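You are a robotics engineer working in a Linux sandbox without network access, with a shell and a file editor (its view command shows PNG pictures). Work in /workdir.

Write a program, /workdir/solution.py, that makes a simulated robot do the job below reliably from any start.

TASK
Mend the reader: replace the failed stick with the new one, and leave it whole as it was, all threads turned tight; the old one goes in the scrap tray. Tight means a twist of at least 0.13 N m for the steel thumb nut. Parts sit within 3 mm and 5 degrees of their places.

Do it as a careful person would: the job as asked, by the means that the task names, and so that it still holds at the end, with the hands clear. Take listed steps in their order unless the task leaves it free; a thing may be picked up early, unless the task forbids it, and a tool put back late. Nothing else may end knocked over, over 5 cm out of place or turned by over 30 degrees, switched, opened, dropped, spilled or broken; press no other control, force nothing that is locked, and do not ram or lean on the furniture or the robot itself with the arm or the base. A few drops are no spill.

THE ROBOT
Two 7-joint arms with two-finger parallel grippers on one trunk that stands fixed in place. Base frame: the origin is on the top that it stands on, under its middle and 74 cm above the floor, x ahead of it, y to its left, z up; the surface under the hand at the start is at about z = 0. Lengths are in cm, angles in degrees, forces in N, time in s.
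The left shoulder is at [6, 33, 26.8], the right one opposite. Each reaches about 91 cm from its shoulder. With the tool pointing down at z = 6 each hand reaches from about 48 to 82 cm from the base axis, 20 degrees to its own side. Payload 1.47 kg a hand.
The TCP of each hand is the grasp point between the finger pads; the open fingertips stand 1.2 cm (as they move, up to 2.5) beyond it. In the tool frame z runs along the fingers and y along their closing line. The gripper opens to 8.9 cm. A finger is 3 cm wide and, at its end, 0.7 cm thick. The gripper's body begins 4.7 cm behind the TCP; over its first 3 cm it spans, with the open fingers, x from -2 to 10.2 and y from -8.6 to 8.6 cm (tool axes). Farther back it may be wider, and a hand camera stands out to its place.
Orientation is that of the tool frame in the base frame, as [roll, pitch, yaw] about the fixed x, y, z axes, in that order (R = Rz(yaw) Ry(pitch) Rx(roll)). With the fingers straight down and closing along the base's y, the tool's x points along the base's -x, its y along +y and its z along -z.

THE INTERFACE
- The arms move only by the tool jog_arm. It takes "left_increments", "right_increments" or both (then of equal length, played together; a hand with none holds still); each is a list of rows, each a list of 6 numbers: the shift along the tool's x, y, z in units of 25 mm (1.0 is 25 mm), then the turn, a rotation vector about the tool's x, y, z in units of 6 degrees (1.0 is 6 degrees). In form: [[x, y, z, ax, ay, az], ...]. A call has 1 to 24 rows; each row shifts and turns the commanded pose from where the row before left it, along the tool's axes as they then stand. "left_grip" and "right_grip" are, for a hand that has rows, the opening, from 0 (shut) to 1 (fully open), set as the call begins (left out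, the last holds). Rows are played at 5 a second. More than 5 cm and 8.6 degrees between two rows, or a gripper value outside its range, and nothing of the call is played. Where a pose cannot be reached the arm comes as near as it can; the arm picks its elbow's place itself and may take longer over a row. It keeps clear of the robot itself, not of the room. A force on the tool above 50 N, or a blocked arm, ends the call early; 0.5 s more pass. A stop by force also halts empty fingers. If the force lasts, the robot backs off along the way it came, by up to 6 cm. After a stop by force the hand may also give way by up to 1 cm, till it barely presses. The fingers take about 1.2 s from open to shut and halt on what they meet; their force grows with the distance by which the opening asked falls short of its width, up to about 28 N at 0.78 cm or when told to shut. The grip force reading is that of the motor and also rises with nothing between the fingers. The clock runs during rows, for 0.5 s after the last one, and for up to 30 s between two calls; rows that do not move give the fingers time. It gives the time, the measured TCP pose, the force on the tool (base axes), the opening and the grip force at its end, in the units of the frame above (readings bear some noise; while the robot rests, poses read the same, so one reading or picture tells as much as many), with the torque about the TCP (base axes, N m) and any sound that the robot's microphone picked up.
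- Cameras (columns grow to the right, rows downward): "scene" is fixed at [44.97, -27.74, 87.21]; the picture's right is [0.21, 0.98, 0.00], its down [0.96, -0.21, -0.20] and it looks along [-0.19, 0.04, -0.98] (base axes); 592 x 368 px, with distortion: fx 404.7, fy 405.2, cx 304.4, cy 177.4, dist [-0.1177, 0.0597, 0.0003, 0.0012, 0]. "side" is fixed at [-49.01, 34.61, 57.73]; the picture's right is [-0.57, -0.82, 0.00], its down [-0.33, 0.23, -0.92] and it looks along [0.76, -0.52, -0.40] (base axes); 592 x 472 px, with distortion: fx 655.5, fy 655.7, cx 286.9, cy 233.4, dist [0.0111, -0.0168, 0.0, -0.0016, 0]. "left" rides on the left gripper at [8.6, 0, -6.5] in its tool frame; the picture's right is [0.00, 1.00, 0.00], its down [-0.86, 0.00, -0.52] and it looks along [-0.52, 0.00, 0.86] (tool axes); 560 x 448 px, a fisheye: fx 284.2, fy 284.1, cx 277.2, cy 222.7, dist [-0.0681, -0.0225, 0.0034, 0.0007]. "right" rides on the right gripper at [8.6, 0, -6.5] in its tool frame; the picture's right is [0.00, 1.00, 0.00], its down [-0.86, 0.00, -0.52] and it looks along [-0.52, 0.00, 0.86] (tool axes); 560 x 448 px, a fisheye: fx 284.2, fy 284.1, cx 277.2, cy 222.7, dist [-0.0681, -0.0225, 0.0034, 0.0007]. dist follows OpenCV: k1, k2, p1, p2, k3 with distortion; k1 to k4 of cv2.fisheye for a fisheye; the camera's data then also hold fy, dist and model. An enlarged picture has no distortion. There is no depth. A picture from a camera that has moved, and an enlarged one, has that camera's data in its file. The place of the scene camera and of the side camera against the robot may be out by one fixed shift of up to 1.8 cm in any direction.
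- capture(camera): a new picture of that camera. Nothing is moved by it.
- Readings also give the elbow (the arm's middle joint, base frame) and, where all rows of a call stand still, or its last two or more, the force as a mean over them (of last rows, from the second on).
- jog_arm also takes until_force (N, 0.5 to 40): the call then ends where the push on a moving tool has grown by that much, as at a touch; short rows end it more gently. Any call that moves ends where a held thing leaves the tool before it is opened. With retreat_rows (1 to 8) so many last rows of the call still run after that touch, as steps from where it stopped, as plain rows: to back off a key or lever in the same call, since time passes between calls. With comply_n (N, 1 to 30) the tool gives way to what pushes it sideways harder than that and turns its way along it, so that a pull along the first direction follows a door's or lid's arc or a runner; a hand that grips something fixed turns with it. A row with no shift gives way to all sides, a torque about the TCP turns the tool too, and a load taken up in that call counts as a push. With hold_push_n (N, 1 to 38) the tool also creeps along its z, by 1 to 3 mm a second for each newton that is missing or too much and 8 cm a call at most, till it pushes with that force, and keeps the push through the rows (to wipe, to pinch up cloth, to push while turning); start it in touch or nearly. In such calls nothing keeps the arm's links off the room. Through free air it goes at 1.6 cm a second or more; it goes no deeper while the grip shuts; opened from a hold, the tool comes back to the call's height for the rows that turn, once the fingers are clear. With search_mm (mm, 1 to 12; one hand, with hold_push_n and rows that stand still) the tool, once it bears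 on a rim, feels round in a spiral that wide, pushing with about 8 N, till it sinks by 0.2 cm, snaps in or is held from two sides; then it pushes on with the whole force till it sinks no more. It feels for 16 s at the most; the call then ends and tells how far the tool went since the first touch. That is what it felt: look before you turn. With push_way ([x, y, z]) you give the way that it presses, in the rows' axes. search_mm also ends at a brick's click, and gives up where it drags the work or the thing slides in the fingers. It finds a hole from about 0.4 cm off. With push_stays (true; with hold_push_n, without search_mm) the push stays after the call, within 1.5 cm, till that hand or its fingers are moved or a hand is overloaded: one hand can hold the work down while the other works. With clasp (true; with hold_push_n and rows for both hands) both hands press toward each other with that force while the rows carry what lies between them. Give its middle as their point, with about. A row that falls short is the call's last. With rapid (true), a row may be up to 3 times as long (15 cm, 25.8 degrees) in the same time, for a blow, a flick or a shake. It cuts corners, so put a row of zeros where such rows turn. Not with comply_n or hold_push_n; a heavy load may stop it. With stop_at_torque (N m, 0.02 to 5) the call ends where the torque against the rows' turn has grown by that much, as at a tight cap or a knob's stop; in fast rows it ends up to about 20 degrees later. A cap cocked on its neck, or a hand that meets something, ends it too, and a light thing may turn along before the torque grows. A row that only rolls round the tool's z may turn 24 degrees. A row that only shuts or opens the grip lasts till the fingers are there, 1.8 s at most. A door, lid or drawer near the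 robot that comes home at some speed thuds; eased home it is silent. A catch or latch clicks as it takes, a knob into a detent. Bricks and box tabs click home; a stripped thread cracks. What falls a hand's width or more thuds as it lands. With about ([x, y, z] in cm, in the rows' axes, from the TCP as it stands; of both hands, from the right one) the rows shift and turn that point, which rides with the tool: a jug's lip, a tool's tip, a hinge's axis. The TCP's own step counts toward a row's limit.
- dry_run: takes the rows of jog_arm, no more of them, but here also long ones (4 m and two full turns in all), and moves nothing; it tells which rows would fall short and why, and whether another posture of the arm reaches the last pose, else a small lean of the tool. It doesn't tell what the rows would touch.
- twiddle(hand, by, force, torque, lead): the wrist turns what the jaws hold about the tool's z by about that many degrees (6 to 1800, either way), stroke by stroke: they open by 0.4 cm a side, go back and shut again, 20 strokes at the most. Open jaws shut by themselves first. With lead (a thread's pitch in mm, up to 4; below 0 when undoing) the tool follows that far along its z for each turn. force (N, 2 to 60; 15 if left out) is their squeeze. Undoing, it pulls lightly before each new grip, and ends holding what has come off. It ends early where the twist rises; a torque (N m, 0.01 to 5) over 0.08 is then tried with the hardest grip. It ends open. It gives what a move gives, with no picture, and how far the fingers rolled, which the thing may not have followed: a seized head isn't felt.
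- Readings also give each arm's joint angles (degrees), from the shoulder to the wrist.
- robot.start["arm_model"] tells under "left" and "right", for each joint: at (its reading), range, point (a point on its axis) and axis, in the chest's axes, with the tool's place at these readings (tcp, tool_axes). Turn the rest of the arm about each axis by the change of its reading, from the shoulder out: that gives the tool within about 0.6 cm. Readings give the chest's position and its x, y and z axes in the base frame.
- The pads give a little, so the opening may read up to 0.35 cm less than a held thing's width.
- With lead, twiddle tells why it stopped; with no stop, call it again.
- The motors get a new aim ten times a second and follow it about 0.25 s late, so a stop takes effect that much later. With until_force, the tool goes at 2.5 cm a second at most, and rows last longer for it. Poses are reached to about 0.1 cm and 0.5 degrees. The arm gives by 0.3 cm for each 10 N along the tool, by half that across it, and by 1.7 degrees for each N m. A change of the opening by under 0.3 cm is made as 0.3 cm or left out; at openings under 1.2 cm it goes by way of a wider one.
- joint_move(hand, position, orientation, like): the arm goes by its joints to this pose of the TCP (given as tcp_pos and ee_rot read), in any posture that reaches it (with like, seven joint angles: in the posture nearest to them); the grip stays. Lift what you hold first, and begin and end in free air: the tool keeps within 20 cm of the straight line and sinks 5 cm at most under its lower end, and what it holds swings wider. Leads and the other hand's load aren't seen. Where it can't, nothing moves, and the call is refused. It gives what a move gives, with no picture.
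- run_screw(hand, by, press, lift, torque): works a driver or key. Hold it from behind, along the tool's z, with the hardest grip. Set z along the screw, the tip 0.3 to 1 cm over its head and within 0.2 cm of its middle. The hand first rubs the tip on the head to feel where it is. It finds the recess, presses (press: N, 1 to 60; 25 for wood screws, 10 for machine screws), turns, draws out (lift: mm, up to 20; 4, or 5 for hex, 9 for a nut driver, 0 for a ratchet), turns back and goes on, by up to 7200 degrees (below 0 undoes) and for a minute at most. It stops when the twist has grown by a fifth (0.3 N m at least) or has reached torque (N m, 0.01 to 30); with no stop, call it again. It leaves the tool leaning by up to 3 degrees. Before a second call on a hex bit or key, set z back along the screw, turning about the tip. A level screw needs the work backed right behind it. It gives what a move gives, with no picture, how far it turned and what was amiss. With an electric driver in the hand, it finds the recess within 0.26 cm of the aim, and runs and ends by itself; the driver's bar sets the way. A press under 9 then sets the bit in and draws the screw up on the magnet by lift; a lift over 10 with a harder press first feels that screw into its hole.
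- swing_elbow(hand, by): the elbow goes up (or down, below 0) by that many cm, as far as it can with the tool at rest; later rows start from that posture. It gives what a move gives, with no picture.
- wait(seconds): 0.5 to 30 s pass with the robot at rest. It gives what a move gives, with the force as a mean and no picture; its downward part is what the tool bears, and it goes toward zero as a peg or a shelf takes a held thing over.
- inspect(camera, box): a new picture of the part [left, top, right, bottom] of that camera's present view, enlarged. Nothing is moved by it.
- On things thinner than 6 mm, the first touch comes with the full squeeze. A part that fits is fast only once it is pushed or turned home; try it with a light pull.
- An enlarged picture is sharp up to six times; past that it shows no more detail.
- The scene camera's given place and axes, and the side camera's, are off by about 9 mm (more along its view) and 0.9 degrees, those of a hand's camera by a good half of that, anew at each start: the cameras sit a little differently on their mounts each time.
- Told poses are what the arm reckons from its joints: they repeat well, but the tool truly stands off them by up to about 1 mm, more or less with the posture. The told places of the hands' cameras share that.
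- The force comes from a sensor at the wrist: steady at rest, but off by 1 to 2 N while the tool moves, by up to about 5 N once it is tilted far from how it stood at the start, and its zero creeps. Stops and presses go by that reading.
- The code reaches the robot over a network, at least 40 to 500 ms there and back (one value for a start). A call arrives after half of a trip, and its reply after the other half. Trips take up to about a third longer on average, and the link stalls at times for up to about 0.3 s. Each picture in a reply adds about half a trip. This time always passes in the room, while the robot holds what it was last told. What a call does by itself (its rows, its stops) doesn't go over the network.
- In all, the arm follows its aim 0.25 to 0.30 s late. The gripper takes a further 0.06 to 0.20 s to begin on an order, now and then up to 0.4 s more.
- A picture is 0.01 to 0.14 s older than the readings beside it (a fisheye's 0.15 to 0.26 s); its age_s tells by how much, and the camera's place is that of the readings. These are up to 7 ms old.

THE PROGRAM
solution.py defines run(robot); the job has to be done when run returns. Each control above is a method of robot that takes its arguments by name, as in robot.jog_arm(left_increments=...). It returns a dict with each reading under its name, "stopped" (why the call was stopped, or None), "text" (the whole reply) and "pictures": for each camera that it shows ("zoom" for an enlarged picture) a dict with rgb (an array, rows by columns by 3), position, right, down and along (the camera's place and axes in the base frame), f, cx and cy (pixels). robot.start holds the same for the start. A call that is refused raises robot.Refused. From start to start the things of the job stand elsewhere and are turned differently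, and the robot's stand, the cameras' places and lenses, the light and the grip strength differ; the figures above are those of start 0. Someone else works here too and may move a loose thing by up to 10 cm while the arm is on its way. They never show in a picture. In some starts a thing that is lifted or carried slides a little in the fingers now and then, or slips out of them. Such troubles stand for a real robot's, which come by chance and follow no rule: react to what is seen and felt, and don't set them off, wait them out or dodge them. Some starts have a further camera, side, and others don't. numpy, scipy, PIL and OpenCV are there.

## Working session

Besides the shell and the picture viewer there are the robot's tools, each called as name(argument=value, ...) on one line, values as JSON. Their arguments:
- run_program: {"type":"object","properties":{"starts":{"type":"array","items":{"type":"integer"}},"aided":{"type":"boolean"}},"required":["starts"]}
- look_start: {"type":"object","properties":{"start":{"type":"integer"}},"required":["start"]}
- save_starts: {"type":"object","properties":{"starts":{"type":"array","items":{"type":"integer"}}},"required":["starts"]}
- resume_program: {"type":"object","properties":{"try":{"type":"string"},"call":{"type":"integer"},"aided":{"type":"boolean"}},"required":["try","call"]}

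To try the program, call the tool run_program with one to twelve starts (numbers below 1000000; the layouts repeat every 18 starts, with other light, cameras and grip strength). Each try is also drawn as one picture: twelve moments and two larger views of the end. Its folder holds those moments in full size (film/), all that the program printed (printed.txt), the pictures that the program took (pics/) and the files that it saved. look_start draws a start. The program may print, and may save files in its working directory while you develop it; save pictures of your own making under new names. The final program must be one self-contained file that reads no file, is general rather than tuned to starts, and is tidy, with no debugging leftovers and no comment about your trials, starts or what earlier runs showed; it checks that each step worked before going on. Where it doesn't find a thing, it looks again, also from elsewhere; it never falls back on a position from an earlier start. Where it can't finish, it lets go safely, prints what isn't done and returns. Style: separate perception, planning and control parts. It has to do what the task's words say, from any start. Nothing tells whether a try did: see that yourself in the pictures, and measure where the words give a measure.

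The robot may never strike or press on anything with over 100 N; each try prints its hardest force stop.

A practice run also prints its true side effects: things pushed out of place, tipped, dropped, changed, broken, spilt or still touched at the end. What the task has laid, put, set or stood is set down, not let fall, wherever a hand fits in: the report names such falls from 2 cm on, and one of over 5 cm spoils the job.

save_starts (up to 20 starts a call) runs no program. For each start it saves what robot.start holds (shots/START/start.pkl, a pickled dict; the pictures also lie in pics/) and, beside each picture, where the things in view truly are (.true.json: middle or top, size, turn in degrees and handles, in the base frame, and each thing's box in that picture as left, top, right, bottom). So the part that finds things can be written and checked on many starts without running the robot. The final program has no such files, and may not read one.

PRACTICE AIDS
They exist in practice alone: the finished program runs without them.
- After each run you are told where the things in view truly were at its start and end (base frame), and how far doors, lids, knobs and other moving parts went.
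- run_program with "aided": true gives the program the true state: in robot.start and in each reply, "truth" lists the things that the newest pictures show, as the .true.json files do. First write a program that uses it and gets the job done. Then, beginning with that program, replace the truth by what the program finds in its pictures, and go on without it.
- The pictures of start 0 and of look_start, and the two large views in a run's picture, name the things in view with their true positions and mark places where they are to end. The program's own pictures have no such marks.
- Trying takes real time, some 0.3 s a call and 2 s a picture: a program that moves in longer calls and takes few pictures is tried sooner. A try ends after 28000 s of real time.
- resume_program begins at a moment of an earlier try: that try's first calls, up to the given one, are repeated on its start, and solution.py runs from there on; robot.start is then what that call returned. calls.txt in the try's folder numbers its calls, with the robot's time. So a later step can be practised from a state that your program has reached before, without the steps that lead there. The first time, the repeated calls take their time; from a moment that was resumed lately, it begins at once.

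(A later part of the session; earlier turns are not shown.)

```bash
cd /workdir && cat src/43_scout.py src/46_handler.py
```

```text
class Scout(Mover):
    """Looks for things, moving the cameras where it must."""

    SURE, CLEAR = 0.52, 0.74    # the ratings from which a thing counts as seen, and as seen beyond doubt
    READER_SLACK = (0, 0, 0.15, 0.3, 0.3, 0)

    def __init__(self, robot):
        super().__init__(robot)
        self.overhead = Camera(robot, "scene")
        self.overhead_pose = self.overhead.first.pose
        self.fallen = {}    # the parts that lie anyhow, each with the views that showed it

    def view(self, arm, points=None):
        """A view from a hand, or from the overhead camera if there is no arm."""
        if arm is None:
            spheres = np.vstack([MAST[:-1]] + [each.chain.body(each.joints) for each in self.arms.values()])
            return self.overhead.view(self.overhead_pose, [Ball(ball[:3], ball[3] + 1.5) for ball in spheres], points)
        other = self.arms[other_hand(arm.name)]
        screens = [solid.grown(0.15) for solid in hand_solids(arm.pose, arm.opening)[:5]]
        if not other.at_rest:
            screens += [solid.grown(0.3) for solid in hand_solids(other.pose, other.opening)]
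        return arm.camera.view(arm.pose @ arm.mount, screens, points, arm.pose)

    def all_but(self, name):
        """The other things, made a little larger so that none, and so no twin, can be taken for this one."""
        return [solid.grown(0.15) for solid in self.world.solids(without=[name, *self.world.riders(name)])]

    def rate(self, arm, name, guess, focus=None):
        """Looks closely for a thing at about this pose."""
        shape = self.world.shape(name)
        view = self.view(arm, frame_of(shape, guess, 1.3) if focus is None else around(focus, 6.5, 4.2, 1))
        slack = self.READER_SLACK if name == "reader" and arm else STILL
        return identify(view, shape, guess, self.all_but(name), slack)

    def sightings(self, arm, name, middle, reach):
        """Searches a whole picture for a thing and rates the likeliest places."""
        shape = self.world.shape(name)
        for _, guess in search(self.view(arm), shape, middle, reach):
            if self.world.knows(name):      # of the ways round that look alike, it is the nearest
                change = wrap(yaw_of(self.world.pose(name)) - yaw_of(guess))
                guess = guess @ turn(z=180 * (abs(change) > 90) if shape.repeat else change)
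            yield self.rate(arm, name, guess)

    def note(self, name, sightings):
        """Takes the first clear sighting, or else the best one if that is good enough; gives its rating or 0."""
        best = Sighting(0.0, None)
        for sighting in sightings:
            best = best_of([best, sighting])
            if best.rating > self.CLEAR:
                break
        if best.rating < self.SURE:
            return 0.0
        self.world.put(name, best.pose)
        return best.rating

    def spot(self, arm, name, middle, reach):
        return self.note(name, self.sightings(arm, name, middle, reach))

    def tour(self, places, height):
        """Brings an empty hand over each of the places that one can reach; yields its arm and the place."""
        for place in places:
            with contextlib.suppress(Unreachable):
                yield self.hover_over(place, height), place

    def find(self, arm, name):
        """Looks for a thing that is not where it was: nearby, from higher up, then all over the table."""
        last = self.world.pose(name)
        for height in (14, 22, 30):
            if arm.pose[2, 3] < height:
                arm.glide([lifted(arm.pose, height)])
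            if self.spot(arm, name, place_of(last), 14):
                return
        if name in GRASPS and not arm.load:
            raise Dropped(f"the {name} is not where it was")
        self.discover(name)

    def discover(self, name):
        """Searches the table about the reader: from above, then with the hands where that left doubt."""
        for arm in self.arms.values():
            self.rest(arm)
        middle = place_of(self.world.pose("reader")) if self.world.knows("reader") else np.array([28.0, -14.0, 0.0])
        rating = self.spot(None, name, middle, 40)
        if rating > self.CLEAR:
            return
        places = [place_of(self.world.pose(name))] if rating else []
        for arm, place in self.tour(places + self.floor.least_known(middle), 27):
            if self.spot(arm, name, place, 18):
                return
        raise Failure(f"the {name} is nowhere to be seen")

    def locate(self, arm, name, focus=None):
        """Notes where a thing, with all that rides on it, is now; true if about where it was thought."""
        name = self.world.root(name)
        before = self.world.pose(name)
        if name in self.fallen:
            if not self.follow_fallen(arm, name):
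                raise Dropped(f"the {name} is not where it fell")
        else:
            here = self.rate(arm, name, flat(*place_of(before)[:2], 0, yaw_of(before)), focus)
            if not self.note(name, itertools.chain([here], self.sightings(arm, name, place_of(before), 12))):
                self.find(arm, name)
                return False
        return near(name, before, self.world.pose(name), 1.3, 8)

    def refit(self, arm, name, spans):
        """Looks how a part sits in its place or in the fingers; tells whether it was seen there."""
        shape, guess = SHAPES[name], self.world.pose(name)
        view = self.view(arm, frame_of(shape, guess, 0.7))
        slack = (0.03, 0.03, 0.03, 0.3, 0.3, 0.3 * bool(shape.repeat))
        rating, pose = best_fit(view, shape, guess, spans, slack, self.world.solids(without=[name]))
        if rating > self.SURE:
            self.world.move(name, pose)
        return rating > self.SURE

    def rate_fallen(self, arm, name, guess, views=()):
        """Looks closely for a part that lies anyhow, and fits it with the earlier views; gives all views too."""
        views = [*views, self.view(arm, frame_of(FALLEN_SHAPES[name], guess, 2.2))]
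        return fit_fallen(views, FALLEN_SHAPES[name], guess, self.all_but(name), self.planner.random), views

    def follow_fallen(self, arm, name):
        """Adds a view to those of a fallen part; tells whether they all agree."""
        sighting, views = self.rate_fallen(arm, name, self.world.pose(name), self.fallen[name][:2])
        if sighting.rating > self.SURE:
            self.world.put(name, sighting.pose)
            self.fallen[name] = views
        return sighting.rating > self.SURE

    def find_fallen(self, name):
        """Looks for a part that lies anyhow, from all sides and then farther off, until two views agree on it."""
        grid, last = self.floor.grid, place_of(self.world.pose(name))
        for arm in self.arms.values():
            if arm.pose[2, 3] < 13:
                arm.glide([lifted(arm.pose, 13)], 1.5)
        tops = grid.grown(self.floor.terrain(self.world, without=[name]), SHAPES[name].radius + 1)
        offsets = np.vstack([[0, 0], polygon(0, 0, 6, 3), polygon(0, 0, 16, 6), polygon(0, 0, 30, 10)])
        for arm, place in self.tour(last[:2] + offsets, 16):
            guesses = search_fallen(self.view(arm), name, place, 11, functools.partial(grid.read, tops))
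            looks = [self.rate_fallen(arm, name, guess) for guess in guesses]
            sighting, views = max(looks, key=lambda look: look[0].rating, default=(Sighting(0.0, None), []))
            if sighting.rating > self.SURE:
                self.world.put(name, sighting.pose)
                self.fallen[name], azimuth = views, yaw_of(arm.pose)
                for side in (1, -1):
                    arm = self.hover_over(place_of(sighting.pose), 12, azimuth + side * np.array([70, 100, 130]))
                    if self.follow_fallen(arm, name):
                        return
        raise Failure(f"the {name} is nowhere to be seen")

    def map_table(self):
        self.floor.update(self.view(None), self.world)

    def align_overhead(self):
        """Corrects the overhead camera's place by the reader, which the hands have measured."""
        measured = self.world.pose("reader")
        if self.spot(None, "reader", place_of(measured), 5):
            self.overhead_pose = shift(*place_of(measured) - place_of(self.world.pose("reader"))) @ self.overhead_pose
        self.world.put("reader", measured)

    def calibrate(self, arm):
        """Finds how the hand's camera sits on the hand, from five views of the reader."""
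        for _ in range(4):
            stations = self.planner.calibration_poses(arm.name, self.world.pose("reader"))
            self.travel(arm, raised(stations[0], 6), stations[0])
            if not self.spot(arm, "reader", place_of(self.world.pose("reader")), 7):
                self.find(arm, "reader")
                continue
            shape, pose = self.world.shape("reader"), self.world.pose("reader")
            views, poses = [], []
            for station in self.planner.calibration_poses(arm.name, pose):
                self.travel(arm, station)
                view = self.view(arm, frame_of(shape, pose, 1.5))
                fit = fit_shape([view], shape, pose, (1.6, 1.6, 1.2, 0, 0, 2.5), (0, 0, 0, 1, 1, 0))
                if fit.found > self.SURE:
                    views.append(view)
                    poses.append(fit.pose)
            if len(views) >= 4:
                mount, pose, miss = fit_mount(views, shape, poses, arm.mount)
                if miss < 0.9:
                    arm.mount = mount
                    self.world.put("reader", pose)
                    return
        raise Failure(f"the {arm.name} camera could not be calibrated")


class Handler(Scout):
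    """Takes parts, carries them and sets them down."""

    HOVER = 4.5     # how far over its work a hand stops to look
    TRIES = ((0, 0), (0, 0.1), (0, -0.1), (0.12, 0), (-0.12, 0))

    def __init__(self, robot):
        super().__init__(robot)
        self.parking = Parking(self.arms, self.world, self.floor)

    def goals(self, places, grasp):
        """The tool poses that put a part, held like this, in each place, and their costs."""
        poses = np.array([self.world.at(place) for place in places])
        return poses @ grasp, [place.cost for place in places] + 100 * ~clear_of_table(poses @ grasp, poses)

    def ways_to_hold(self, name, places):
        """The grasps of a part where it is: (spin of the part, grasp, cost)."""
        world = self.world
        if name in self.fallen:
            options = fallen_grasps(name, world.pose(name), world.solids(without=[name]), self.planner.random)
            return [(spin, grasp, cost + self.goals(places, grasp)[1].min()) for spin, grasp, cost in options]
        free_yaw = not SHAPES[name].repeat and world.root(name) != "reader"
        return [(turn(z=yaw), *grasp) for yaw in range(0, 360, 30 if free_yaw else 360) for grasp in grasps_of(name)]

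    def reach_for(self, name, places=(), swing=0.0, place_swing=0.0):
        """Brings an open hand over a part and measures it; gives the arm and the grasp.

        places: where the part may have to go next.
        """
        world = self.world
        for _ in range(5):
            options = self.ways_to_hold(name, places)
            hand, index = self.planner.choose_visit(
                [world.pose(name) @ spin @ grasp for spin, grasp, _ in options], swing=swing,
                goals=(lambda k: self.goals(places, options[k][1])) if places else None, goal_swing=place_swing,
                extra=np.array([cost for _, _, cost in options]))
            spin, grasp, _ = options[index]
            world.put(name, world.offset(name) @ spin, world.parent(name))
            arm, tool = self.use(hand), world.pose(name) @ grasp
            arm.grip(GRASPS[name].opening)
            self.travel(arm, raised(tool, self.HOVER), tool, swing)
            if self.locate(arm, name, world.pose(name) if world.root(name) == "reader" else None):
                return arm, grasp
        raise Failure(f"the {name} does not stay where it is seen")

    def come_down(self, arm, tool, way=UP):
        """Brings the fingers round a part, from that side; tells whether they got there freely."""
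        above = shift(*2.4 * unit(way - way @ tool[:3, 1] * tool[:3, 1])) @ tool
        if arm.feel(above, 6, 0.5):
            return False
        arm.settle(above)
        arm.zero_force()
        return not arm.feel(tool, 5, 0.4) and arm.is_at(tool, 0.25) or arm.is_at(tool, 0.12)

    def close_on(self, arm, grasp):
        """Shuts the fingers hard; tells whether they hold something of the grasp's width."""
        arm.grip(grasp.width - 1)
        return abs(arm.opening - grasp.width) < 0.25

    def attach(self, arm, name, tool):
        """Notes that the fingers shut on the part at this tool pose, which centred and squared it."""
        held = inverse(tool) @ self.world.pose(name)
        square = turn(y=np.degrees(np.arctan2(held[0, 2], held[2, 2]))) @ turn(z=0 if held[1, 1] > 0 else 180)
        self.world.put(name, shift(held[0, 3], 0, held[2, 3]) @ square, arm.name)

    def release(self, arm, place):
        name = arm.load
        self.world.put(name, place.offset, place.parent)
        self.fallen.pop(name, None)
        arm.grip(GRASPS[name].opening)
        arm.rise(self.HOVER)

    def take(self, name, places, place_swing=0.0):
        """Picks a part up; gives the arm that has it."""
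        world = self.world
        for _ in range(4):
            arm, grasp = self.reach_for(name, places, place_swing=place_swing)
            parent, offset = world.parent(name), world.offset(name)
            if self.come_down(arm, world.pose(name) @ grasp) and self.close_on(arm, GRASPS[name]):
                tool = arm.pose
                self.attach(arm, name, tool)
                arm.feel(raised(tool, 2.2), 9, 0.25)
                if arm.push[2] > -4:    # more would be the reader, caught on the part
                    return arm
                arm.feel(tool, 8, 0.3)
                world.put(name, offset, parent)
            arm.grip(GRASPS[name].opening)
            arm.rise(self.HOVER)
        raise Failure(f"the {name} could not be picked up")

    def carry_to(self, arm, places, swing=0.0):
        """Carries the load over one of its places, measures both and gives that place."""
        world, name = self.world, arm.load
        long_part = SHAPES[name].radius > 6
        for _ in range(5):
            tools, costs = self.goals(places, inverse(world.offset(name)))
            index = self.planner.choose_goal(arm.name, tools, costs, swing)
            place, hover = places[index], raised(tools[index], 3.0)
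            if place.parent and long_part:      # it would hide its place
                sides = np.array([hover @ shift(y=aside) for aside in (-7, 7)])
                hover = sides[self.planner.choose_goal(arm.name, sides)]
                hover = lifted(hover, self.planner.clear_height(arm.name, hover[None]))
            self.travel(arm, hover, tools[index], swing)
            focus = world.at(place) if place.parent == "reader" and not long_part else None
            if place.parent is None or self.locate(arm, place.parent, focus):
                self.check_load(arm)
                return place
        raise Failure(f"the place for the {name} does not stay where it is seen")

    def check_load(self, arm):
        """Measures how the load sits in the fingers, in which it may have slid."""
        for spans in ((0.4, 0, 0.3, 0, 5, 0), (1.2, 0, 0.8, 0, 16, 0)):
            if self.refit(arm, arm.load, spans):
                return

    def tool_for(self, arm, pose):
        return pose @ inverse(self.world.offset(arm.load))

    def height_over(self, arm, pose):
        return self.world.pose(arm.load)[2, 3] - pose[2, 3]

    def set_down(self, arm, pose):
        """Lowers the load until it stands at this pose, or the fingers touch just short of it; tells whether it went."""
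        droop = -carry(self.tool_for(arm, pose), finger_points(arm.opening))[:, 2].min()
        pose = raised(pose, max(droop, 0))
        tool = self.tool_for(arm, pose)
        arm.settle(raised(tool, self.height_over(arm, pose)))
        if not arm.feel(raised(tool, 0.5), 5, 0.4):
            arm.feel(raised(tool, -0.4), 3.5, 0.1)
        return self.height_over(arm, pose) < 0.35

    def thread_on(self, arm, pose, depth):
        """Starts the load on studs or in a hole that it meets so far above this pose."""
        for x, y in self.TRIES:
            tool = self.tool_for(arm, pose @ shift(x, y))
            arm.move(raised(tool, self.height_over(arm, pose)), raised(tool, depth + 0.35), pace=1.5)
            arm.settle(raised(tool, depth + 0.35))
            arm.zero_force()
            for wiggled in (False, True):
                if wiggled:
                    arm.wiggle()
                arm.feel(raised(arm.aim, depth - 0.5 - self.height_over(arm, pose)), 4.5, 0.09)
                if self.height_over(arm, pose) < depth - 0.3:
                    return True
            arm.rise(0.5)
        return False

    def slide_on(self, arm, pose, depth):
        """Starts the load like that and lowers it all the way; tells whether it is down."""
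        if not self.thread_on(arm, pose, depth):
            return False
        arm.feel(raised(arm.aim, -self.height_over(arm, pose) - 0.1), 7, 0.12)
        return self.height_over(arm, pose) < 0.18

    def put_aside(self, arm, pose):
        """Lowers the load to one of its refuges; tells whether it went."""
        if arm.load != "plug" or lean_of(pose) > 45:
            return self.set_down(arm, pose)
        self.slide_on(arm, pose, PIN_LENGTH)
        return self.height_over(arm, pose) < PIN_LENGTH - 0.3

    def refuges(self, name):
        """Where a part can wait.  The plug can't stand on its pin, so it is stood in the bore of a nut."""
        if name == "plug":
            places = [Place(nut, flat(0, 0, NUT_HEIGHT, yaw)) for nut in NUTS for yaw in range(0, 360, 45)]
        else:
            places = self.parking.places(name)
        if name in self.fallen and name in LYING:   # if one grasp can't right it, it is laid where the next one can
            spots = [place.offset for place in self.parking.places(name, 40)]
            costs = self.planner.ease_of([spot @ shift(-2, 0, 2.5) @ pointing_down(0, -60) for spot in spots])
            places += [Place(None, spots[k] @ rest, 4 + costs[k]) for k in np.argsort(costs)[:8] for rest in LYING[name]]
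        return places

    def move_part(self, name, places, lower, swing=0.0):
        """One try to put a part, which a hand may have already, in one of its places."""
        arm = self.arms.get(self.world.parent(name)) or self.take(name, places, swing)
        place = self.carry_to(arm, places, swing)
        if lower(arm, self.world.at(place)):
            self.release(arm, place)
            return self.confirm(arm, name)
        arm.rise(2.5)
        if place.parent is None:
            self.floor.block(carry(place.offset, SHAPES[name].corners()))
        return False

    def transfer(self, name, places=None, lower=None, swing=0.0):
        """Puts a part in one of its places, or aside if none is given.  One that fell is first put aside.

        lower: brings an arm's load down to a pose and tells whether it went.
        """
        for _ in range(9):
            try:
                if places is None or name in self.fallen:
                    if self.move_part(name, self.refuges(name), self.put_aside) and places is None:
                        return
                elif self.move_part(name, places, lower, swing):
                    return
            except Dropped as drop:
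                print(f"Trouble: {drop}; looking for it.")
                self.find_fallen(name)
        raise Failure(f"the {name} does not go into its place")

    def confirm(self, arm, name):
        """Looks whether a part that was let go stands in its place; if not, it counts as fallen."""
        world = self.world
        place = Place(world.parent(name), world.offset(name))
        if place.parent:
            self.locate(arm, name, world.pose(name) if place.parent == "reader" else None)
        limits = (1.0, 8) if place.parent in (None, "tray") else (0.35, 4)
        spans = (0.5, 0.3, 0.2, 0, 2, 0) if "stick" in name else (0.5, 0.5, 0, 0, 0, 3 * bool(SHAPES[name].repeat))
        upright = lean_of(world.pose(name)) < 45
        if not (upright and self.refit(arm, name, spans) and near(name, world.at(place), world.pose(name), *limits)):
            self.find_fallen(name)
            if not (upright and near(name, world.at(place), world.pose(name), *limits)):
                return False
            del self.fallen[name]
            world.put(name, inverse(world.at(Place(place.parent, UPRIGHT))) @ world.pose(name), place.parent)
        if place.parent and SHAPES[name].repeat < 360:      # it is centred by its bore or pin
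            world.put(name, place.offset, place.parent)
        return True
```

```bash
cd /workdir && cat src/50_job.py; cat dev/tail.py; cat dev/build.py
```

```text
# ======================================================================================
# The job
# ======================================================================================

class Job(Handler):
    SWING = 23.5        # how far the jaws may roll to each side beside the hood
    TIGHT, JUST_TIGHT = 0.22, 0.17      # N m, the second for jaws that slip; the task asks for 0.13 at least
    PLUG_HOLDS, STICK_HOLDS = (31, 35, 38), (25, 32, 36)    # how hard the reader is held down, from try to try

    def __init__(self, robot):
        super().__init__(robot)
        self.seats = dict(SEATS)

    def steps(self):
        first, second = NUTS
        return [("find the reader, the new stick and the tray", self.survey),
                ("undo the first nut", lambda: self.unscrew(first)),
                ("put the first nut aside", lambda: self.transfer(first)),
                ("undo the second nut", lambda: self.unscrew(second)),
                ("put the second nut aside", lambda: self.transfer(second)),
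                ("take the hood off", lambda: self.transfer("hood")),
                ("take the heat sink off", lambda: self.transfer("heat sink")),
                ("look into the reader", self.look_inside),
                ("pull the plug", self.pull_plug),
                ("draw the old stick from its socket", self.unseat_stick),
                ("put the old stick in the tray", self.scrap_stick),
                ("lay the new stick in", self.lay_stick),
                ("push the new stick home", self.seat_stick),
                ("push the plug in", self.fit_plug),
                ("put the heat sink on", lambda: self.fit_cover("heat sink")),
                ("put the hood on", lambda: self.fit_cover("hood")),
                ("put the first nut on", lambda: self.fit_nut(first)),
                ("tighten the first nut", lambda: self.tighten(first)),
                ("put the second nut on", lambda: self.fit_nut(second)),
                ("tighten the second nut", lambda: self.tighten(second)),
                ("check the work", self.check)]

    def seat(self, name):
        return self.world.pose("reader") @ self.seats[name]

    # ---- finding things

    def survey(self):
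        world = self.world
        for name in SEATS:
            if name != "new stick":
                world.put(name, SEATS[name], "reader")
        self.discover("reader")
        self.map_table()
        for hand in HANDS[::-1]:
            self.calibrate(self.use(hand))
        self.rest(self.arms[HANDS[0]])
        self.align_overhead()
        self.discover("tray")
        self.discover("new stick")
        self.floor.forget()
        self.map_table()

    def look_over(self, name):
        """Looks at a thing from straight above; gives the arm that did."""
        for _ in range(4):
            pose = self.world.pose(name)
            arm = self.hover_over(place_of(pose), 12, yaw_of(pose) + np.arange(0, 360, 45))
            if self.locate(arm, name):
                return arm
        raise Failure(f"the {name} does not stay where it is seen")

    def look_inside(self):
        """Only the open reader shows at which end its socket is."""
        before = self.world.pose("reader")
        self.look_over("reader")
        if apart(before, self.world.pose("reader"))[1] > 90:
            for name in ("heat sink", "hood", *NUTS):
                self.seats[name] = turn(z=180) @ self.seats[name]

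    # ---- nuts

    def grab_nut(self, nut, way):
        """Puts open jaws round a nut, rolled back for a stroke; gives the arm and that pose."""
        for _ in range(3):
            arm, grasp = self.reach_for(nut, swing=self.SWING)
            start = self.seat(nut) @ grasp @ turn(z=-way * self.SWING)
            if self.come_down(arm, start):
                return arm, start
            arm.rise(self.HOVER)
        raise Failure(f"the fingers can't get round the {nut}")

    def stroke(self, arm, way, firm, **options):
        """Shuts the jaws and rolls them through one stroke, a firm one slowly; way 1 tightens and -1 undoes."""
        rows, squeeze = (12, 1.0) if firm else (2, 0.4)
        roll = [0, 0, 0, 0, 0, way * 2 * self.SWING / rows]
        stopped = arm.jog([STILL] + [roll] * rows, NUT_GRASP.width - squeeze, **options)
        if abs(arm.opening - NUT_GRASP.width) > 0.3:
            raise Failure("the nut is not between the fingers")
        return stopped

    def swing_back(self, arm, start):
        roll = np.clip(between(arm.aim, start)[5] / 2, -24, 24)
        arm.jog([STILL] + [[0, 0, 0, 0, 0, roll]] * 2, NUT_GRASP.width + 0.6)

    def unscrew(self, nut):
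        arm, start = self.grab_nut(nut, -1)
        for count in range(1, 80):
            self.stroke(arm, -1, firm=count <= 2)
            if count >= 42 and count % 3 == 0 and self.comes_free(arm):
                arm.grip(NUT_GRASP.opening)
                arm.rise(self.HOVER)
                self.world.put(nut, raised(self.seats[nut], THREAD_LENGTH), "reader")
                return
            self.swing_back(arm, start)
        raise Failure(f"the {nut} does not come off its thread")

    @staticmethod
    def comes_free(arm):
        """Pulls lightly at what the jaws hold, and lets it down again."""
        rest, lift = arm.force, arm.step_along(UP, 0.13)
        arm.jog([lift, lift, STILL, STILL])
        pull = rest[2] - arm.force[2]
        arm.jog([-lift, -lift])
        return pull < 1.6

    def fit_nut(self, nut):
        place = Place("reader", raised(self.seats[nut], THREAD_LENGTH))
        self.transfer(nut, [place], functools.partial(self.slide_on, depth=STUD_TOP - place.offset[2, 3]),
                      self.SWING)

    def run_down(self, arm, start):
        """Turns a nut until two strokes in a row have ended at the full twist; tells whether they did."""
        stops = 0
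        for count in range(70):
            twist = self.TIGHT if count < 56 else self.JUST_TIGHT
            stopped = self.stroke(arm, 1, firm=stops > 0 or count >= 40, stop_at_torque=twist)
            stops = stops + 1 if stopped and "torque" in stopped else 0
            if stops == 2:
                return True
            self.swing_back(arm, start)
        return False

    def tighten(self, nut):
        for _ in range(3):
            arm, start = self.grab_nut(nut, 1)
            tight = self.run_down(arm, start)
            arm.grip(NUT_GRASP.opening)
            arm.rise(self.HOVER)
            self.world.put(nut, self.seats[nut], "reader")
            self.locate(arm, nut, self.seat(nut))
            seen = self.refit(arm, nut, (0, 0, 0.7, 0, 0, 0))
            if tight and seen and near(nut, self.seat(nut), self.world.pose(nut), 0.25, 4):
                return
        raise Failure(f"the {nut} does not come tight on the hood")

    # ---- covers

    def fit_cover(self, name):
        place = Place("reader", self.seats[name])
        self.transfer(name, [place], functools.partial(self.slide_on, depth=STUD_TOP - place.offset[2, 3]))

    # ---- work with two hands

    def take_places(self, holds, works):
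        """Brings one hand near a hold on the reader and the other near its work on it.

        Gives the holding arm, its tool pose, the working arm and its pose in the reader's frame.
        """
        world = self.world
        for _ in range(4):
            hand, *chosen = self.planner.choose_pair(*[[(world.pose("reader") @ pose, *rest) for pose, *rest in options]
                                                       for options in (holds, works)])
            holder, worker = self.use(hand), self.arms[other_hand(hand)]
            hold, work = holds[chosen[0]], works[chosen[1]]
            if self.stand_by(holder, *hold[:2]):
                tool = world.pose("reader") @ hold[0]
                if self.stand_by(worker, *work[:2]):
                    return holder, tool, worker, work[0]
            self.stand_back(holder, worker)
        raise Failure("the reader does not stay where it is seen")

    def stand_by(self, arm, pose, opening):
        tool = self.world.pose("reader") @ pose
        arm.grip(opening)
        self.travel(arm, tool @ shift(z=-5.5), tool)
        return self.locate(arm, "reader")

    def stand_back(self, holder, worker):
        """Draws the free hands back along their fingers, and sends the holding one away."""
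        for arm in (worker, holder):
            if not arm.at_rest and not arm.load:
                arm.move(arm.pose @ shift(z=-8), pace=1.5)
        self.rest(holder)

    def join_in(self, worker, work, grasp):
        """Grips with the second hand once the first has its hold; tells whether that went well."""
        if not self.locate(worker, "reader", self.world.pose("reader") @ work):
            return False
        tool = self.world.pose("reader") @ work
        return self.come_down(worker, tool, -tool[:3, 2]) and self.close_on(worker, grasp)

    @staticmethod
    def press_down(arm, tool, force):
        """Leans shut fingers on the reader until they bear this force."""
        if arm.feel(raised(tool, 0.7), 6, 0.5):
            return False
        arm.zero_force()
        arm.feel(raised(tool, -0.4), 4, 0.15)
        return arm.is_at(tool, 0.4) and arm.bear(force)

    def pull_plug(self):
        grasp = GRASPS["plug"]
        works = [(SEATS["plug"] @ turn(z=yaw) @ pose, grasp.opening, cost + abs(yaw) / 40)
                 for yaw in (0, -25, 25) for pose, cost in grasps_of("plug")]
        for force in self.PLUG_HOLDS:
            holder, hold, worker, work = self.take_places(stick_presses(), works)
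            to_socket = self.world.pose("reader")[:3, 0]    # a press away from it would unseat the stick
            if self.press_down(holder, hold, force * UP - 3 * to_socket) and self.join_in(worker, work, grasp):
                tool = worker.pose
                if worker.urge(UP, 0.6 * force + 5, 1.2):
                    worker.feel(raised(tool, 1.6), 8, 0.2)
                is_out = worker.push[2] > -3.5 and abs(worker.opening - grasp.width) < 0.25
                worker.ease()
                if is_out:
                    self.attach(worker, "plug", tool)
            holder.ease()
            if not worker.load:
                worker.grip(grasp.opening)
            self.stand_back(holder, worker)
            if worker.load:
                return self.transfer("plug")
        raise Failure("the plug does not come out")

    def fit_plug(self):
        places = [Place("reader", SEATS["plug"] @ turn(z=yaw), abs(yaw) / 40) for yaw in (0, -20, 20)]
        self.transfer("plug", places, self.push_plug)

    def push_plug(self, arm, pose):
        """Pushes the plug until it clicks; without a click it has to withstand a light pull."""
        if not self.thread_on(arm, pose, 0.7):
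            return False
        arm.urge(-UP, 38, self.height_over(arm, pose) + 0.5)
        clicked = bool(arm.heard)
        arm.ease()
        return clicked or not self.comes_free(arm)

    def slide_stick(self, name, way, travel, force):
        """Pushes (way 1) or pulls (-1) the stick in the bay while the other hand holds the reader down."""
        works = [(self.world.offset(name) @ shift(-0.1) @ pose, STICK_GRASP.opening, cost)
                 for pose, cost in grasps_of(name)]
        holder, hold, worker, work = self.take_places(plate_presses(), works)
        if self.press_down(holder, hold, force * UP) and self.join_in(worker, work, STICK_GRASP):
            if way > 0:
                worker.bear(4 * UP)
            worker.urge(way * self.world.pose("reader")[:3, 0], force + 3, travel)
            worker.ease()
        worker.grip(STICK_GRASP.opening)
        holder.ease()
        self.stand_back(holder, worker)
        self.measure_stick(worker, name)

    def measure_stick(self, arm, name):
        """How far the stick lies behind its seat."""
        seat = self.seats[name]
        self.world.put(name, seat @ shift(-STICK_TRAVEL / 2), "reader")
        self.locate(arm, "reader")
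        if not self.refit(arm, name, (0.7, 0.15, 0.2, 0, 2, 0)):
            raise Failure(f"the {name} is not in the bay")
        self.locate(arm, "reader")

    def stick_gap(self, name):
        return self.seats[name][0, 3] - self.world.offset(name)[0, 3]

    def unseat_stick(self):
        self.measure_stick(self.look_over("reader"), "old stick")
        for force in self.STICK_HOLDS:
            if self.stick_gap("old stick") > STICK_TRAVEL - 0.1:
                return
            self.slide_stick("old stick", -1, STICK_TRAVEL - self.stick_gap("old stick"), force)
        if self.stick_gap("old stick") < STICK_TRAVEL - 0.15:
            raise Failure("the old stick does not leave its socket")

    def seat_stick(self):
        for force in self.STICK_HOLDS:
            self.slide_stick("new stick", 1, self.stick_gap("new stick") + 0.6, force)
            if self.stick_gap("new stick") < 0.12:
                self.world.put("new stick", self.seats["new stick"], "reader")
                return
        raise Failure("the new stick does not go home")

    # ---- sticks

    def scrap_stick(self):
        places = [Place("tray", flat(x, 0, TRAY_FLOOR, yaw) @ shift(0.28), abs(x) / 2)
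                  for x in (0, -1.2, 1.2) for yaw in (0, 180)]
        self.transfer("old stick", places, self.set_down)

    def lay_stick(self):
        place = Place("reader", SEATS["new stick"] @ shift(-STICK_TRAVEL - 0.04))
        self.transfer("new stick", [place], functools.partial(self.slide_on, depth=0.45))

    # ---- the end

    def check(self):
        """A last look at the whole reader; then the hands go away."""
        self.look_over("reader")
        for arm in self.arms.values():
            self.rest(arm)

    def let_go(self):
        """Sets down what is still held and takes the hands away."""
        for arm in self.arms.values():
            try:
                if arm.load:
                    self.transfer(arm.load)
                if not arm.at_rest:
                    arm.ease()
                    arm.grip(arm.opening + 1.2)
                    arm.glide([arm.pose @ shift(z=-8)], 1.0)
            except Failure as trouble:
                print(f"The {arm.name} hand could not be cleared: {trouble}.")


def run(robot):
    job = Job(robot)
    steps = job.steps()
    for index, (label, step) in enumerate(steps):
        try:
            step()
        except Failure as trouble:
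            print(f"Could not {label}: {trouble}.")
            job.let_go()
            print("Not done: " + "; ".join(label for label, _ in steps[index:]) + ".")
            return
    print("The reader is mended.")


# ---------------------------------------------------------------- DEV TAIL (not in the final build)
import os, pickle, json, time, traceback
np.set_printoptions(precision=2, suppress=True, linewidth=200)
_LOG = None; _R = None; _print = print
TRUE = {"reader": "reader base", "hood": "fan hood", "heat sink": "heat sink", "plug": "retaining plug", "old stick": "failed stick",
        "new stick": "new stick", "tray": "scrap tray", "first nut": "steel thumb nut", "second nut": "steel thumb nut"}
MIDDLE = {"reader": (0, 0, 1.95), "hood": (0, 0, 1.2), "heat sink": (0, 0, .85), "plug": (0, 0, .22), "old stick": (-.28, 0, .4),
          "new stick": (-.28, 0, .4), "tray": (0, 0, 1.1), "first nut": (0, 0, .55), "second nut": (0, 0, .55)}
def log(*a):
    _LOG.write(f'{_R.n:4d} {_R.t:6.1f} ' + ' '.join(str(x) for x in a) + '\n'); _LOG.flush()
def print(*a):
    _print(f'[{_R.n} {_R.t:.0f}s]', *a); log('PRINT', *a)
def vs_truth(name, pose):
    T = [t for t in (_R.truth or []) if t['name'] == TRUE[name] and 'centre' in t]
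    if not T: return ''
    c = carry(pose, MIDDLE[name]); t = min(T, key=lambda t: np.linalg.norm(c - t['centre']))
    dy = wrap(2 * (yaw_of(pose) - t['yaw'] + 90 * ('stick' in name))) / 2
    return f"ERR {c - t['centre']} yaw {dy:.1f} tilt {t['tilt']}"
class Proxy:
    def __init__(s, robot):
        s.robot, s.Refused, s.n, s.t, s.truth, s.last = robot, robot.Refused, 0, robot.start['time_s'], robot.start.get('truth'), dict(robot.start)
        s.start = robot.start
    def __getattr__(s, name):
        def call(**k):
            s.n += 1
            try: r = getattr(s.robot, name)(**k)
            except s.Refused as e:
                log('REFUSED', name, e); raise
            s.t = r.get('time_s', s.t); s.truth = r.get('truth') or s.truth
            s.last.update({a: b for a, b in r.items() if a not in ('pictures', 'truth')})
            hands = [h for h in HANDS if h + '_increments' in k or k.get('hand') == h]
            for h in hands:
                rows = np.array(k.get(h + '_increments', [[0] * 6])) * Arm.ROW_UNITS
                opts = {a: (round(b * 8.9, 2) if a.endswith('grip') else b) for a, b in k.items() if not a.endswith('increments') and a not in ('hand', 'position', 'orientation', 'like', 'push_way')}
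                log(' ', name[:5], h[0], len(rows), rows.sum(0), *[f'{a.split("_")[-1]}={b}' for a, b in opts.items()], '->', r[h + '_tcp_pos'], r[h + '_ee_rot'], 'F', r[h + '_force'], 'T', r[h + '_wrist_torque'], 'w', r[h + '_grip_width'],
                    ('q ' + str(np.round(r[h + '_joint angles']).astype(int)) if np.abs(rows[:, :3]).sum() > 5 or name == 'joint_move' else ''), ('HEARD ' + str(r['heard'])) if r.get('heard') else '', ('STOP ' + r['stopped'][:110]) if r.get('stopped') else '')
            if not hands and name == 'wait': log('  wait', *[(r[h + '_force'], r[h + '_wrist_torque']) for h in HANDS], r.get('heard') or '')
            elif not hands and r.get('heard'): log('  HEARD', r['heard'])
            return r
        return call
def overlay(view, shape, pose, tag, others=()):
    o = Outline(view, shape, pose, 3, others); im = np.ascontiguousarray(view.rgb[:, :, ::-1])
    if len(o.points):
        e, s = o.nearest_edges(np.zeros(len(o.points)), 1.5); tol = max(1., .03 * view.scale(place_of(pose)))
        for p, ee, ss in zip(o.pixels, e, s):
            cv2.circle(im, tuple(int(v) for v in p * 16), 18, (0, 255, 0) if abs(ee) < tol and ss > .35 else (0, 0, 255), -1, cv2.LINE_AA, 4)
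    cv2.putText(im, f'{_R.n} {tag}', (3, 16), 0, .55, (0, 255, 255), 2)
    cv2.imwrite(f'o_{_R.n:04d}.jpg', im)
_views = {}
def _keep(view, **k):
    pickle.dump(dict(lens=view.lens, png=cv2.imencode('.png', view.rgb)[1], pose=view.pose, tool=view.tool, truth=_R.truth, places=dict(_JOB.world.places),
                     screens=[(s.normals, s.offsets) for s in view.screens if isinstance(s, Solid)], **k), open(f'v_{_R.n:04d}.pkl', 'wb'))
_view = Scout.view
def _v(self, arm, points=None):
    v = _views['last'] = _view(self, arm, points); return v
Scout.view = _v
_rate = Scout.rate
def _r(self, arm, name, guess, focus=None):
    rating, pose = _rate(self, arm, name, guess, focus)
    log('RATE', name, arm and arm.name, f'{rating:.2f}', place_of(pose), f'yaw {yaw_of(pose):.1f}', 'moved', between(guess, pose), vs_truth(name, pose))
    overlay(_views['last'], self.world.shape(name), pose, f'{name} {rating:.2f}', self.world.solids(without=[name, *self.world.riders(name)]))
    _keep(_views['last'], kind='rate', name=name, guess=guess, result=pose)
    return Sighting(rating, pose)
Scout.rate = _r
_refit = Scout.refit
def _f(self, arm, name, spans):
    before = self.world.pose(name); ok = _refit(self, arm, name, spans); pose = self.world.pose(name); fit = _views['fit']
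    log('REFIT', name, 'on', self.world.parent(name), ok, f'rating {fit.found:.2f}', 'moved', between(before, fit.pose), vs_truth(name, fit.pose))
    overlay(_views['last'], SHAPES[name], fit.pose, f'refit {name} {fit.found:.2f}', self.world.solids(without=[name]))
    _keep(_views['last'], kind='refit', name=name, guess=before, result=fit.pose, spans=spans)
    return ok
Scout.refit = _f
_best_fit = best_fit
def best_fit(*a, **k):
    r = _best_fit(*a, **k); _views['fit'] = Fit(r[1], 0, r[0]); return r
_fit_mount = fit_mount
def fit_mount(views, shape, poses, mount):
    r = _fit_mount(views, shape, poses, mount)
    log('MOUNT', len(views), between(mount, r[0]), f'miss {r[2]:.2f}', place_of(r[1]), yaw_of(r[1]).round(2), vs_truth('reader', r[1])); return r
def _trace(cls, name, show=lambda a, r: ''):
    f = getattr(cls, name)
    def g(self, *a, **k):
        t = time.process_time()
        try: r = f(self, *a, **k)
        except Failure as e:
            log('FAIL in', name, e); raise
        log(name.upper(), show(a, r), f'cpu {time.process_time() - t:.1f}'); return r
    setattr(cls, name, g)
_trace(Planner, 'route', lambda a, r: (a[0], place_of(a[1]), f'top {max(p[2, 3] for p in r[0]):.1f} cost {r[1]:.1f}'))
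_trace(Planner, 'approach', lambda a, r: (r[1].round(), f'{r[2]:.1f}'))
_trace(Planner, 'choose_visit', lambda a, r: r); _trace(Planner, 'choose_pair', lambda a, r: r)
for _n in ('come_down', 'close_on', 'set_down', 'thread_on', 'slide_on'): _trace(Handler, _n, lambda a, r: r)
def _floor_png(job):
    f = job.floor; im = np.zeros((*f.grid.shape, 3), np.uint8); im[f.known] = 90; im[f.clutter] = (0, 0, 200)
    im[..., 1] = np.maximum(im[..., 1], np.clip(f.terrain(job.world) * 25, 0, 255)); cv2.imwrite('floor.png', im.transpose(1, 0, 2))
def _state(job):
    return dict(places=dict(job.world.places), floor={k: getattr(job.floor, k) for k in ('known', 'clutter', 'heights')}, n=_R.n, t=_R.t, last=dict(_R.last), aims={h: a.aim for h, a in job.arms.items()},
                arms={h: (a.mount, a.at_rest) for h, a in job.arms.items()}, extra={k: v for k, v in job.__dict__.items() if k not in ('world', 'floor', 'arms', 'planner', 'parking', 'overhead', 'robot')})
_Job = Job
class Job(_Job):
    def __init__(self, robot):
        global _JOB
        _JOB = self; super().__init__(robot); self.first_step = 0
        if _STATE:
            self.world.places.update(_STATE['places']); self.floor.__dict__.update(_STATE['floor']); self.__dict__.update(_STATE['extra'])
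            for h, a in self.arms.items():
                a.mount, a.at_rest = _STATE['arms'][h]; a.read(_STATE['last']); a.aim = _STATE.get('aims', {}).get(h, a.pose)
            self.first_step = _CFG['step']
    def steps(self):
        def wrapped(i, label, step):
            def go():
                pickle.dump(_state(self), open(f'state_{i:02d}.pkl', 'wb')); log('=====', i, label); _print(f'== {i} [{_R.n} {_R.t:.0f}s] {label}')
                if i >= _CFG.get('stop', 99): raise SystemExit
                if i == _CFG.get('probe_step', self.first_step) and _CFG.get('probe') and os.getcwd().endswith(str(_CFG.get('probe_start', ''))):
                    exec(open(_CFG['probe']).read(), globals(), {'job': self, 'robot': _R})
                step(); _floor_png(self)
            return go
        return [(label, wrapped(i, label, step)) for i, (label, step) in enumerate(super().steps())][self.first_step:]
    def let_go(self):
        log(traceback.format_exc())
        if not _CFG.get('no_let_go'): super().let_go()
_run = run
def run(robot):
    global _LOG, _R, _STATE, _CFG
    _CFG = CONFIG; _LOG = open('log.txt', 'w'); _R = Proxy(robot); _STATE = None
    if robot.start['time_s'] > 0:
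        d = '/workdir/runs/' + _CFG['run']; _R.start = pickle.load(open(d + '/start.pkl', 'rb')); _STATE = pickle.load(open(f"{d}/state_{_CFG['step']:02d}.pkl", 'rb')); _R.n = _STATE['n']; _R.last = dict(_STATE['last'])
        assert abs(_STATE['t'] - robot.start['time_s']) < 1, (_STATE['t'], robot.start['time_s'])
    pickle.dump(dict(_R.start), open('start.pkl', 'wb')); t = time.time()
    try: _run(_R)
    except SystemExit: pass
    except Exception: log(traceback.format_exc()); _print(traceback.format_exc()[-1500:])
    _print(f'END calls {_R.n} sim {_R.t:.0f} real {time.time() - t:.0f} cpu {time.process_time():.0f}')
"""python3 dev/build.py final | [run=025_start1 step=5 stop=9 probe=/path no_let_go=1]"""
import sys,glob,pickle
parts=[open(f).read().strip('\n') for f in sorted(glob.glob('/workdir/src/*.py'))]
text='\n\n\n'.join(parts)+'\n'
if sys.argv[1:]!=['final']:
    cfg={k:(int(v) if v.isdigit() else v) for k,v in (a.split('=') for a in sys.argv[1:])}
    if 'run' in cfg:
        cfg['run']=glob.glob('/workdir/runs/%03d*'%cfg['run'] if isinstance(cfg['run'],int) else '/workdir/runs/'+cfg['run'])[0].split('/')[-1]
        st=pickle.load(open(f"/workdir/runs/{cfg['run']}/state_{cfg['step']:02d}.pkl",'rb'))
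        print('resume',cfg['run'],'call',st['n'],'t',st['t'],[l.strip() for l in open(f"/workdir/runs/{cfg['run']}/calls.txt") if l.split()[0]==str(st['n'])])
    text+=f'\nCONFIG = {cfg!r}\n'+open('/workdir/dev/tail.py').read()
compile(text,'solution.py','exec'); open('/workdir/solution.py','w').write(text)
```

```bash
cd /workdir && cat dev/views.py dev/t_regress.py dev/offline.py; cat dev/lg.sh dev/ev.sh; ls runs | tail -12; ls dev
```

```text
exec(open('/workdir/dev/offline.py').read())
def load(path):
    d=pickle.load(open(path,'rb')); pic=dict(d['lens']); pic['rgb']=cv2.imdecode(d['png'],1)
    v=View(pic,d['pose'],[Solid(*s) for s in d['screens']],d['tool']); W=World(); W.places.update(d['places'])
    return d,v,W
# re-run saved rate/refit views through the present code and compare with the logged rating
exec(open('/workdir/dev/views.py').read())
import re
for run in sys.argv[1:]:
    for l in open(f'{run}/log.txt'):
        m=re.match(r' *(\d+) +\S+ (RATE .*? (?:left|right|None) (\d\.\d\d)|REFIT .*? rating (\d\.\d\d))',l)
        if not m: continue
        old=float(m[3] or m[4]); d,v,W=load(f'{run}/v_{int(m[1]):04d}.pkl'); name=d['name']
        if d['kind']=='refit':
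            shape=SHAPES[name]; oth=W.solids(without=[name]); r,pose=best_fit(v,shape,d['guess'],d['spans'],(0.03,0.03,0.03,0.3,0.3,0.3*bool(shape.repeat)),oth)
        else:
            shape=W.shape(name); oth=[s.grown(.15) for s in W.solids(without=[name,*W.riders(name)])]; r,pose=identify(v,shape,d['guess'],oth,(0,0,0.15,0.3,0.3,0) if name=='reader' and d['tool'] is not None else np.zeros(6))
        if max(old,r)>0.4 and (abs(old-r)>0.06 or apart(d['result'],pose)[0]>0.08 or (d['tool'] is None and 'stick' in name)):
            cols={}
            for c,s in shape.spots.items():
                p=carry(pose,s+[0,0,.02]); p=p[v.sees(p,[x.moved(pose) for x in shape.solids]+list(oth))]
                if len(p): cols[c]=(len(p),round(float(likeness(v.colours(v.project(p)[None]),c).mean()),2))
            print(run[-8:],m[1],d['kind'],name,'overhead' if d['tool'] is None else '',f'{old:.2f} -> {r:.2f}',between(d['result'],pose),cols,flush=True)
import sys,pickle,time,glob
for f in sorted(glob.glob('/workdir/src/[0-3]*.py')): exec(compile(open(f).read(),f,'exec'))
sys.path.insert(0,'/workdir/dev'); from truth import things
np.set_printoptions(precision=2,suppress=True,linewidth=170)
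def sheet(ims,cols,out='/workdir/dev/m.png'):
    h=max(i.shape[0] for i in ims); w=max(i.shape[1] for i in ims)
    ims=[np.pad(i,((0,h-i.shape[0]),(0,w-i.shape[1]),(0,0))) for i in ims]
    while len(ims)%cols: ims.append(np.zeros_like(ims[0]))
    cv2.imwrite(out,np.vstack([np.hstack(ims[i:i+cols]) for i in range(0,len(ims),cols)]))
def start(i): return pickle.load(open(f'/workdir/shots/{i}/start.pkl','rb'))
def true_world(i):
    T={t['name']:t for t in things(i)}; w=World()
    c=lambda n:T[n].get('centre',T[n].get('top'))[:2]
    w.put('reader',flat(*c('reader base'),0,T['reader base']['yaw']))
    for n in SEATS:
        if n!='new stick': w.put(n,SEATS[n],'reader')
    w.put('tray',flat(*c('scrap tray'),0,T['scrap tray']['yaw']))
    w.put('new stick',flat(*c('new stick'),0,T['new stick']['yaw']-90)@shift(0.28))
    return w
def draw(view,shape,pose,k=1.6,name=''):
    o=Outline(view,shape,pose,3); im=cv2.resize(view.rgb[:,:,::-1],None,fx=k,fy=k,interpolation=cv2.INTER_CUBIC)
    if len(o.points):
        e,s=o.nearest_edges(np.zeros(len(o.points)),1.5)
        for p,ee,ss in zip(o.pixels,e,s):
            cv2.circle(im,tuple(int(v) for v in ((p+.5)*k-.5)*16),20,(0,255,0) if abs(ee)<1 and ss>.35 else (0,0,255),-1,cv2.LINE_AA,4)
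    cv2.putText(im,name,(3,14),0,.5,(0,255,255),1)
    return im
#!/bin/bash
# lg.sh RUN [FROM TO]  compact log
f=$(ls -d /workdir/runs/$1*|head -1)/log.txt
awk -v a=${2:-0} -v b=${3:-99999} '($1+0>=a && $1+0<=b && $2+0>0) || (b==99999 && $2+0==0 && NR>3)' $f | sed -e 's/np.int64//g; s/array//g; s/  */ /g; s/\[ /[/g; s/ \]/]/g; s/jog_a //; s/stopped in row/row/; s/: the force on the tool changed by as much as was asked.*/ touch/; s/ cpu 0\.[0-9]//; s/-0\.\([] ]\)/0\1/g; s/0\.\([] ]\)/0\1/g' | cut -c1-230
#!/bin/bash
# ev.sh RUN [FROM TO] events only
/workdir/dev/lg.sh "$@" | grep -v -E '^ ?[0-9]+ [0-9.]+ ([lr] [0-9]+ \[|wait|ROUTE|APPROACH|CHOOSE_VISIT|COME_DOWN True|CLOSE_ON True)' 
027_start19
028_start19
029_start19
030_start19
031_start20
031_start21
031_start22
031_start23
032_start19
032_start20
032_start21
032_start22
__pycache__
build.py
ed.py
ev.sh
lg.sh
lib.py
m.png
m1.py
m2.pkl
m2.py
measure.py
mont.py
mount_r1.pkl
offline.py
p_twist.py
prof.py
scenes0.png
scenes1.png
shapes0.py
t_body.py
t_col.py
t_floor.py
t_pair.py
t_plan.py
t_refit.py
t_regress.py
t_search.py
t_sep.py
t_views.py
tail.py
truth.py
undefined.py
views.py
```

```bash
cd /workdir && (time python3 dev/t_regress.py runs/031_start20 runs/031_start21 > /tmp/r1.txt 2>&1 &  time python3 dev/t_regress.py runs/031_start22 runs/031_start23 > /tmp/r2.txt 2>&1; wait); cat /tmp/r1.txt /tmp/r2.txt
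```

```text
_start20 47 rate new stick overhead 0.94 -> 0.94 [-0. -0. -0. -0.  0. -0.] {'green': (12, 1.0), 'copper': (6, 1.0)}
_start20 375 rate reader  0.75 -> 0.65 [-0.  0.  0. -0. -0.  0.] {'blue': (11, 0.42), 'grey': (8, 1.0), 'red': (6, 0.83), 'copper': (6, 0.19), 'green': (6, 0.5)}
_start20 458 refit new stick  0.79 -> 0.78 [-0.88 -0.   -0.01 -0.01 -0.03  0.01] {'green': (12, 0.67), 'copper': (6, 1.0)}
_start20 513 refit new stick  0.65 -> 0.91 [ 0.  0. -0. -0. -0. -0.] {'green': (12, 0.51), 'copper': (6, 1.0)}
_start21 47 rate new stick overhead 0.70 -> 0.65 [ -0.38   0.     0.    -0.    -0.   179.95] {'green': (12, 0.49), 'copper': (6, 1.0)}
_start21 48 rate new stick overhead 0.83 -> 0.83 [-0.  0. -0.  0.  0. -0.] {'green': (12, 0.97), 'copper': (6, 1.0)}
_start21 519 rate old stick overhead 0.44 -> 0.18 [ 0. -0. -0.  0.  0. -0.] {'red': (2, 1.0), 'copper': (2, 0.0)}
_start21 545 rate old stick  0.46 -> 0.21 [  -1.36    0.      0.     -0.      0.   -179.97] {}
_start21 564 rate old stick  0.42 -> 0.35 [-0.  0.  0. -0. -0.  0.] {'copper': (3, 0.66)}
_start21 583 rate old stick  0.44 -> 0.36 [-0. -0. -0. -0. -0.  0.] {}
_start21 584 rate old stick  0.44 -> 0.16 [-0.27 -0.   -0.    0.   -0.   -0.06] {'red': (1, 1.0), 'copper': (1, 0.0)}
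_start22 60 rate new stick overhead 0.99 -> 0.99 [-0. -0. -0.  0. -0.  0.] {'green': (12, 1.0), 'copper': (6, 1.0)}
_start22 505 rate reader  0.86 -> 0.78 [ 0. -0.  0. -0.  0.  0.] {'blue': (12, 0.82), 'grey': (12, 1.0), 'green': (9, 0.36), 'copper': (6, 0.0)}
_start23 53 rate new stick  0.61 -> 0.26 [-0.  0. -0. -0. -0. -0.] {'green': (12, 0.89), 'copper': (6, 0.0)}
_start23 54 rate new stick  0.53 -> 0.29 [-0. -0.  0.  0. -0. -0.] {'green': (12, 0.67), 'copper': (6, 0.07)}
_start23 392 rate reader  0.79 -> 0.73 [-0.  0.  0. -0. -0. -0.] {'blue': (12, 0.81), 'grey': (12, 1.0), 'red': (6, 0.51), 'copper': (6, 0.37), 'green': (6, 0.06)}
_start23 393 refit old stick  0.78 -> 0.99 [-0.  0. -0. -0.  0.  0.] {'red': (6, 1.0), 'copper': (6, 1.0), 'green': (6, 0.14)}
_start23 461 rate new stick  0.60 -> 0.25 [-0. -0. -0. -0. -0. -0.] {'green': (12, 1.0), 'copper': (6, 0.0)}
_start23 463 rate new stick  0.60 -> 0.23 [  -0.87    0.     -0.     -0.      0.   -178.89] {'green': (9, 0.67), 'copper': (6, 0.0)}
_start23 464 rate new stick  0.63 -> 0.28 [-0.  0. -0. -0.  0.  0.] {'green': (9, 0.67), 'copper': (6, 0.0)}
_start23 472 rate new stick  0.55 -> 0.29 [ -1.99  -0.04  -0.    -0.    -0.   179.68] {'green': (12, 0.53), 'copper': (6, 0.0)}
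_start23 474 rate new stick  0.57 -> 0.29 [ -1.54  -0.04  -0.    -0.    -0.   179.71] {'green': (12, 0.51), 'copper': (6, 0.0)}
_start23 475 rate new stick  0.42 -> 0.17 [ 0.  0. -0.  0. -0. -0.] {'green': (12, 0.7), 'copper': (6, 0.0)}
_start23 476 rate new stick  0.57 -> 0.25 [-0.59  0.    0.   -0.    0.    0.01] {'green': (9, 0.67), 'copper': (6, 0.0)}
_start23 484 rate new stick  0.65 -> 0.27 [ 0.  0.  0.  0.  0. -0.] {'green': (12, 0.75), 'copper': (6, 0.0)}
_start23 486 rate new stick  0.64 -> 0.27 [ 0. -0.  0.  0. -0. -0.] {'green': (12, 0.75), 'copper': (6, 0.0)}
_start23 488 rate new stick  0.63 -> 0.26 [ -1.57   0.     0.    -0.     0.   179.9 ] {'green': (12, 0.51), 'copper': (6, 0.0)}
_start23 495 rate new stick  0.64 -> 0.27 [-0. -0.  0.  0. -0.  0.] {'green': (12, 0.75), 'copper': (6, 0.0)}
_start23 497 rate new stick  0.62 -> 0.29 [ -2.    -0.04  -0.    -0.    -0.   179.68] {'green': (12, 0.57), 'copper': (6, 0.0)}
_start23 498 rate new stick  0.64 -> 0.26 [ -1.57   0.01   0.    -0.    -0.   179.9 ] {'green': (12, 0.5), 'copper': (6, 0.0)}
real	1m16.436s
user	1m16.870s
sys	0m1.334s

real	1m23.741s
user	1m25.837s
sys	0m1.438s
```

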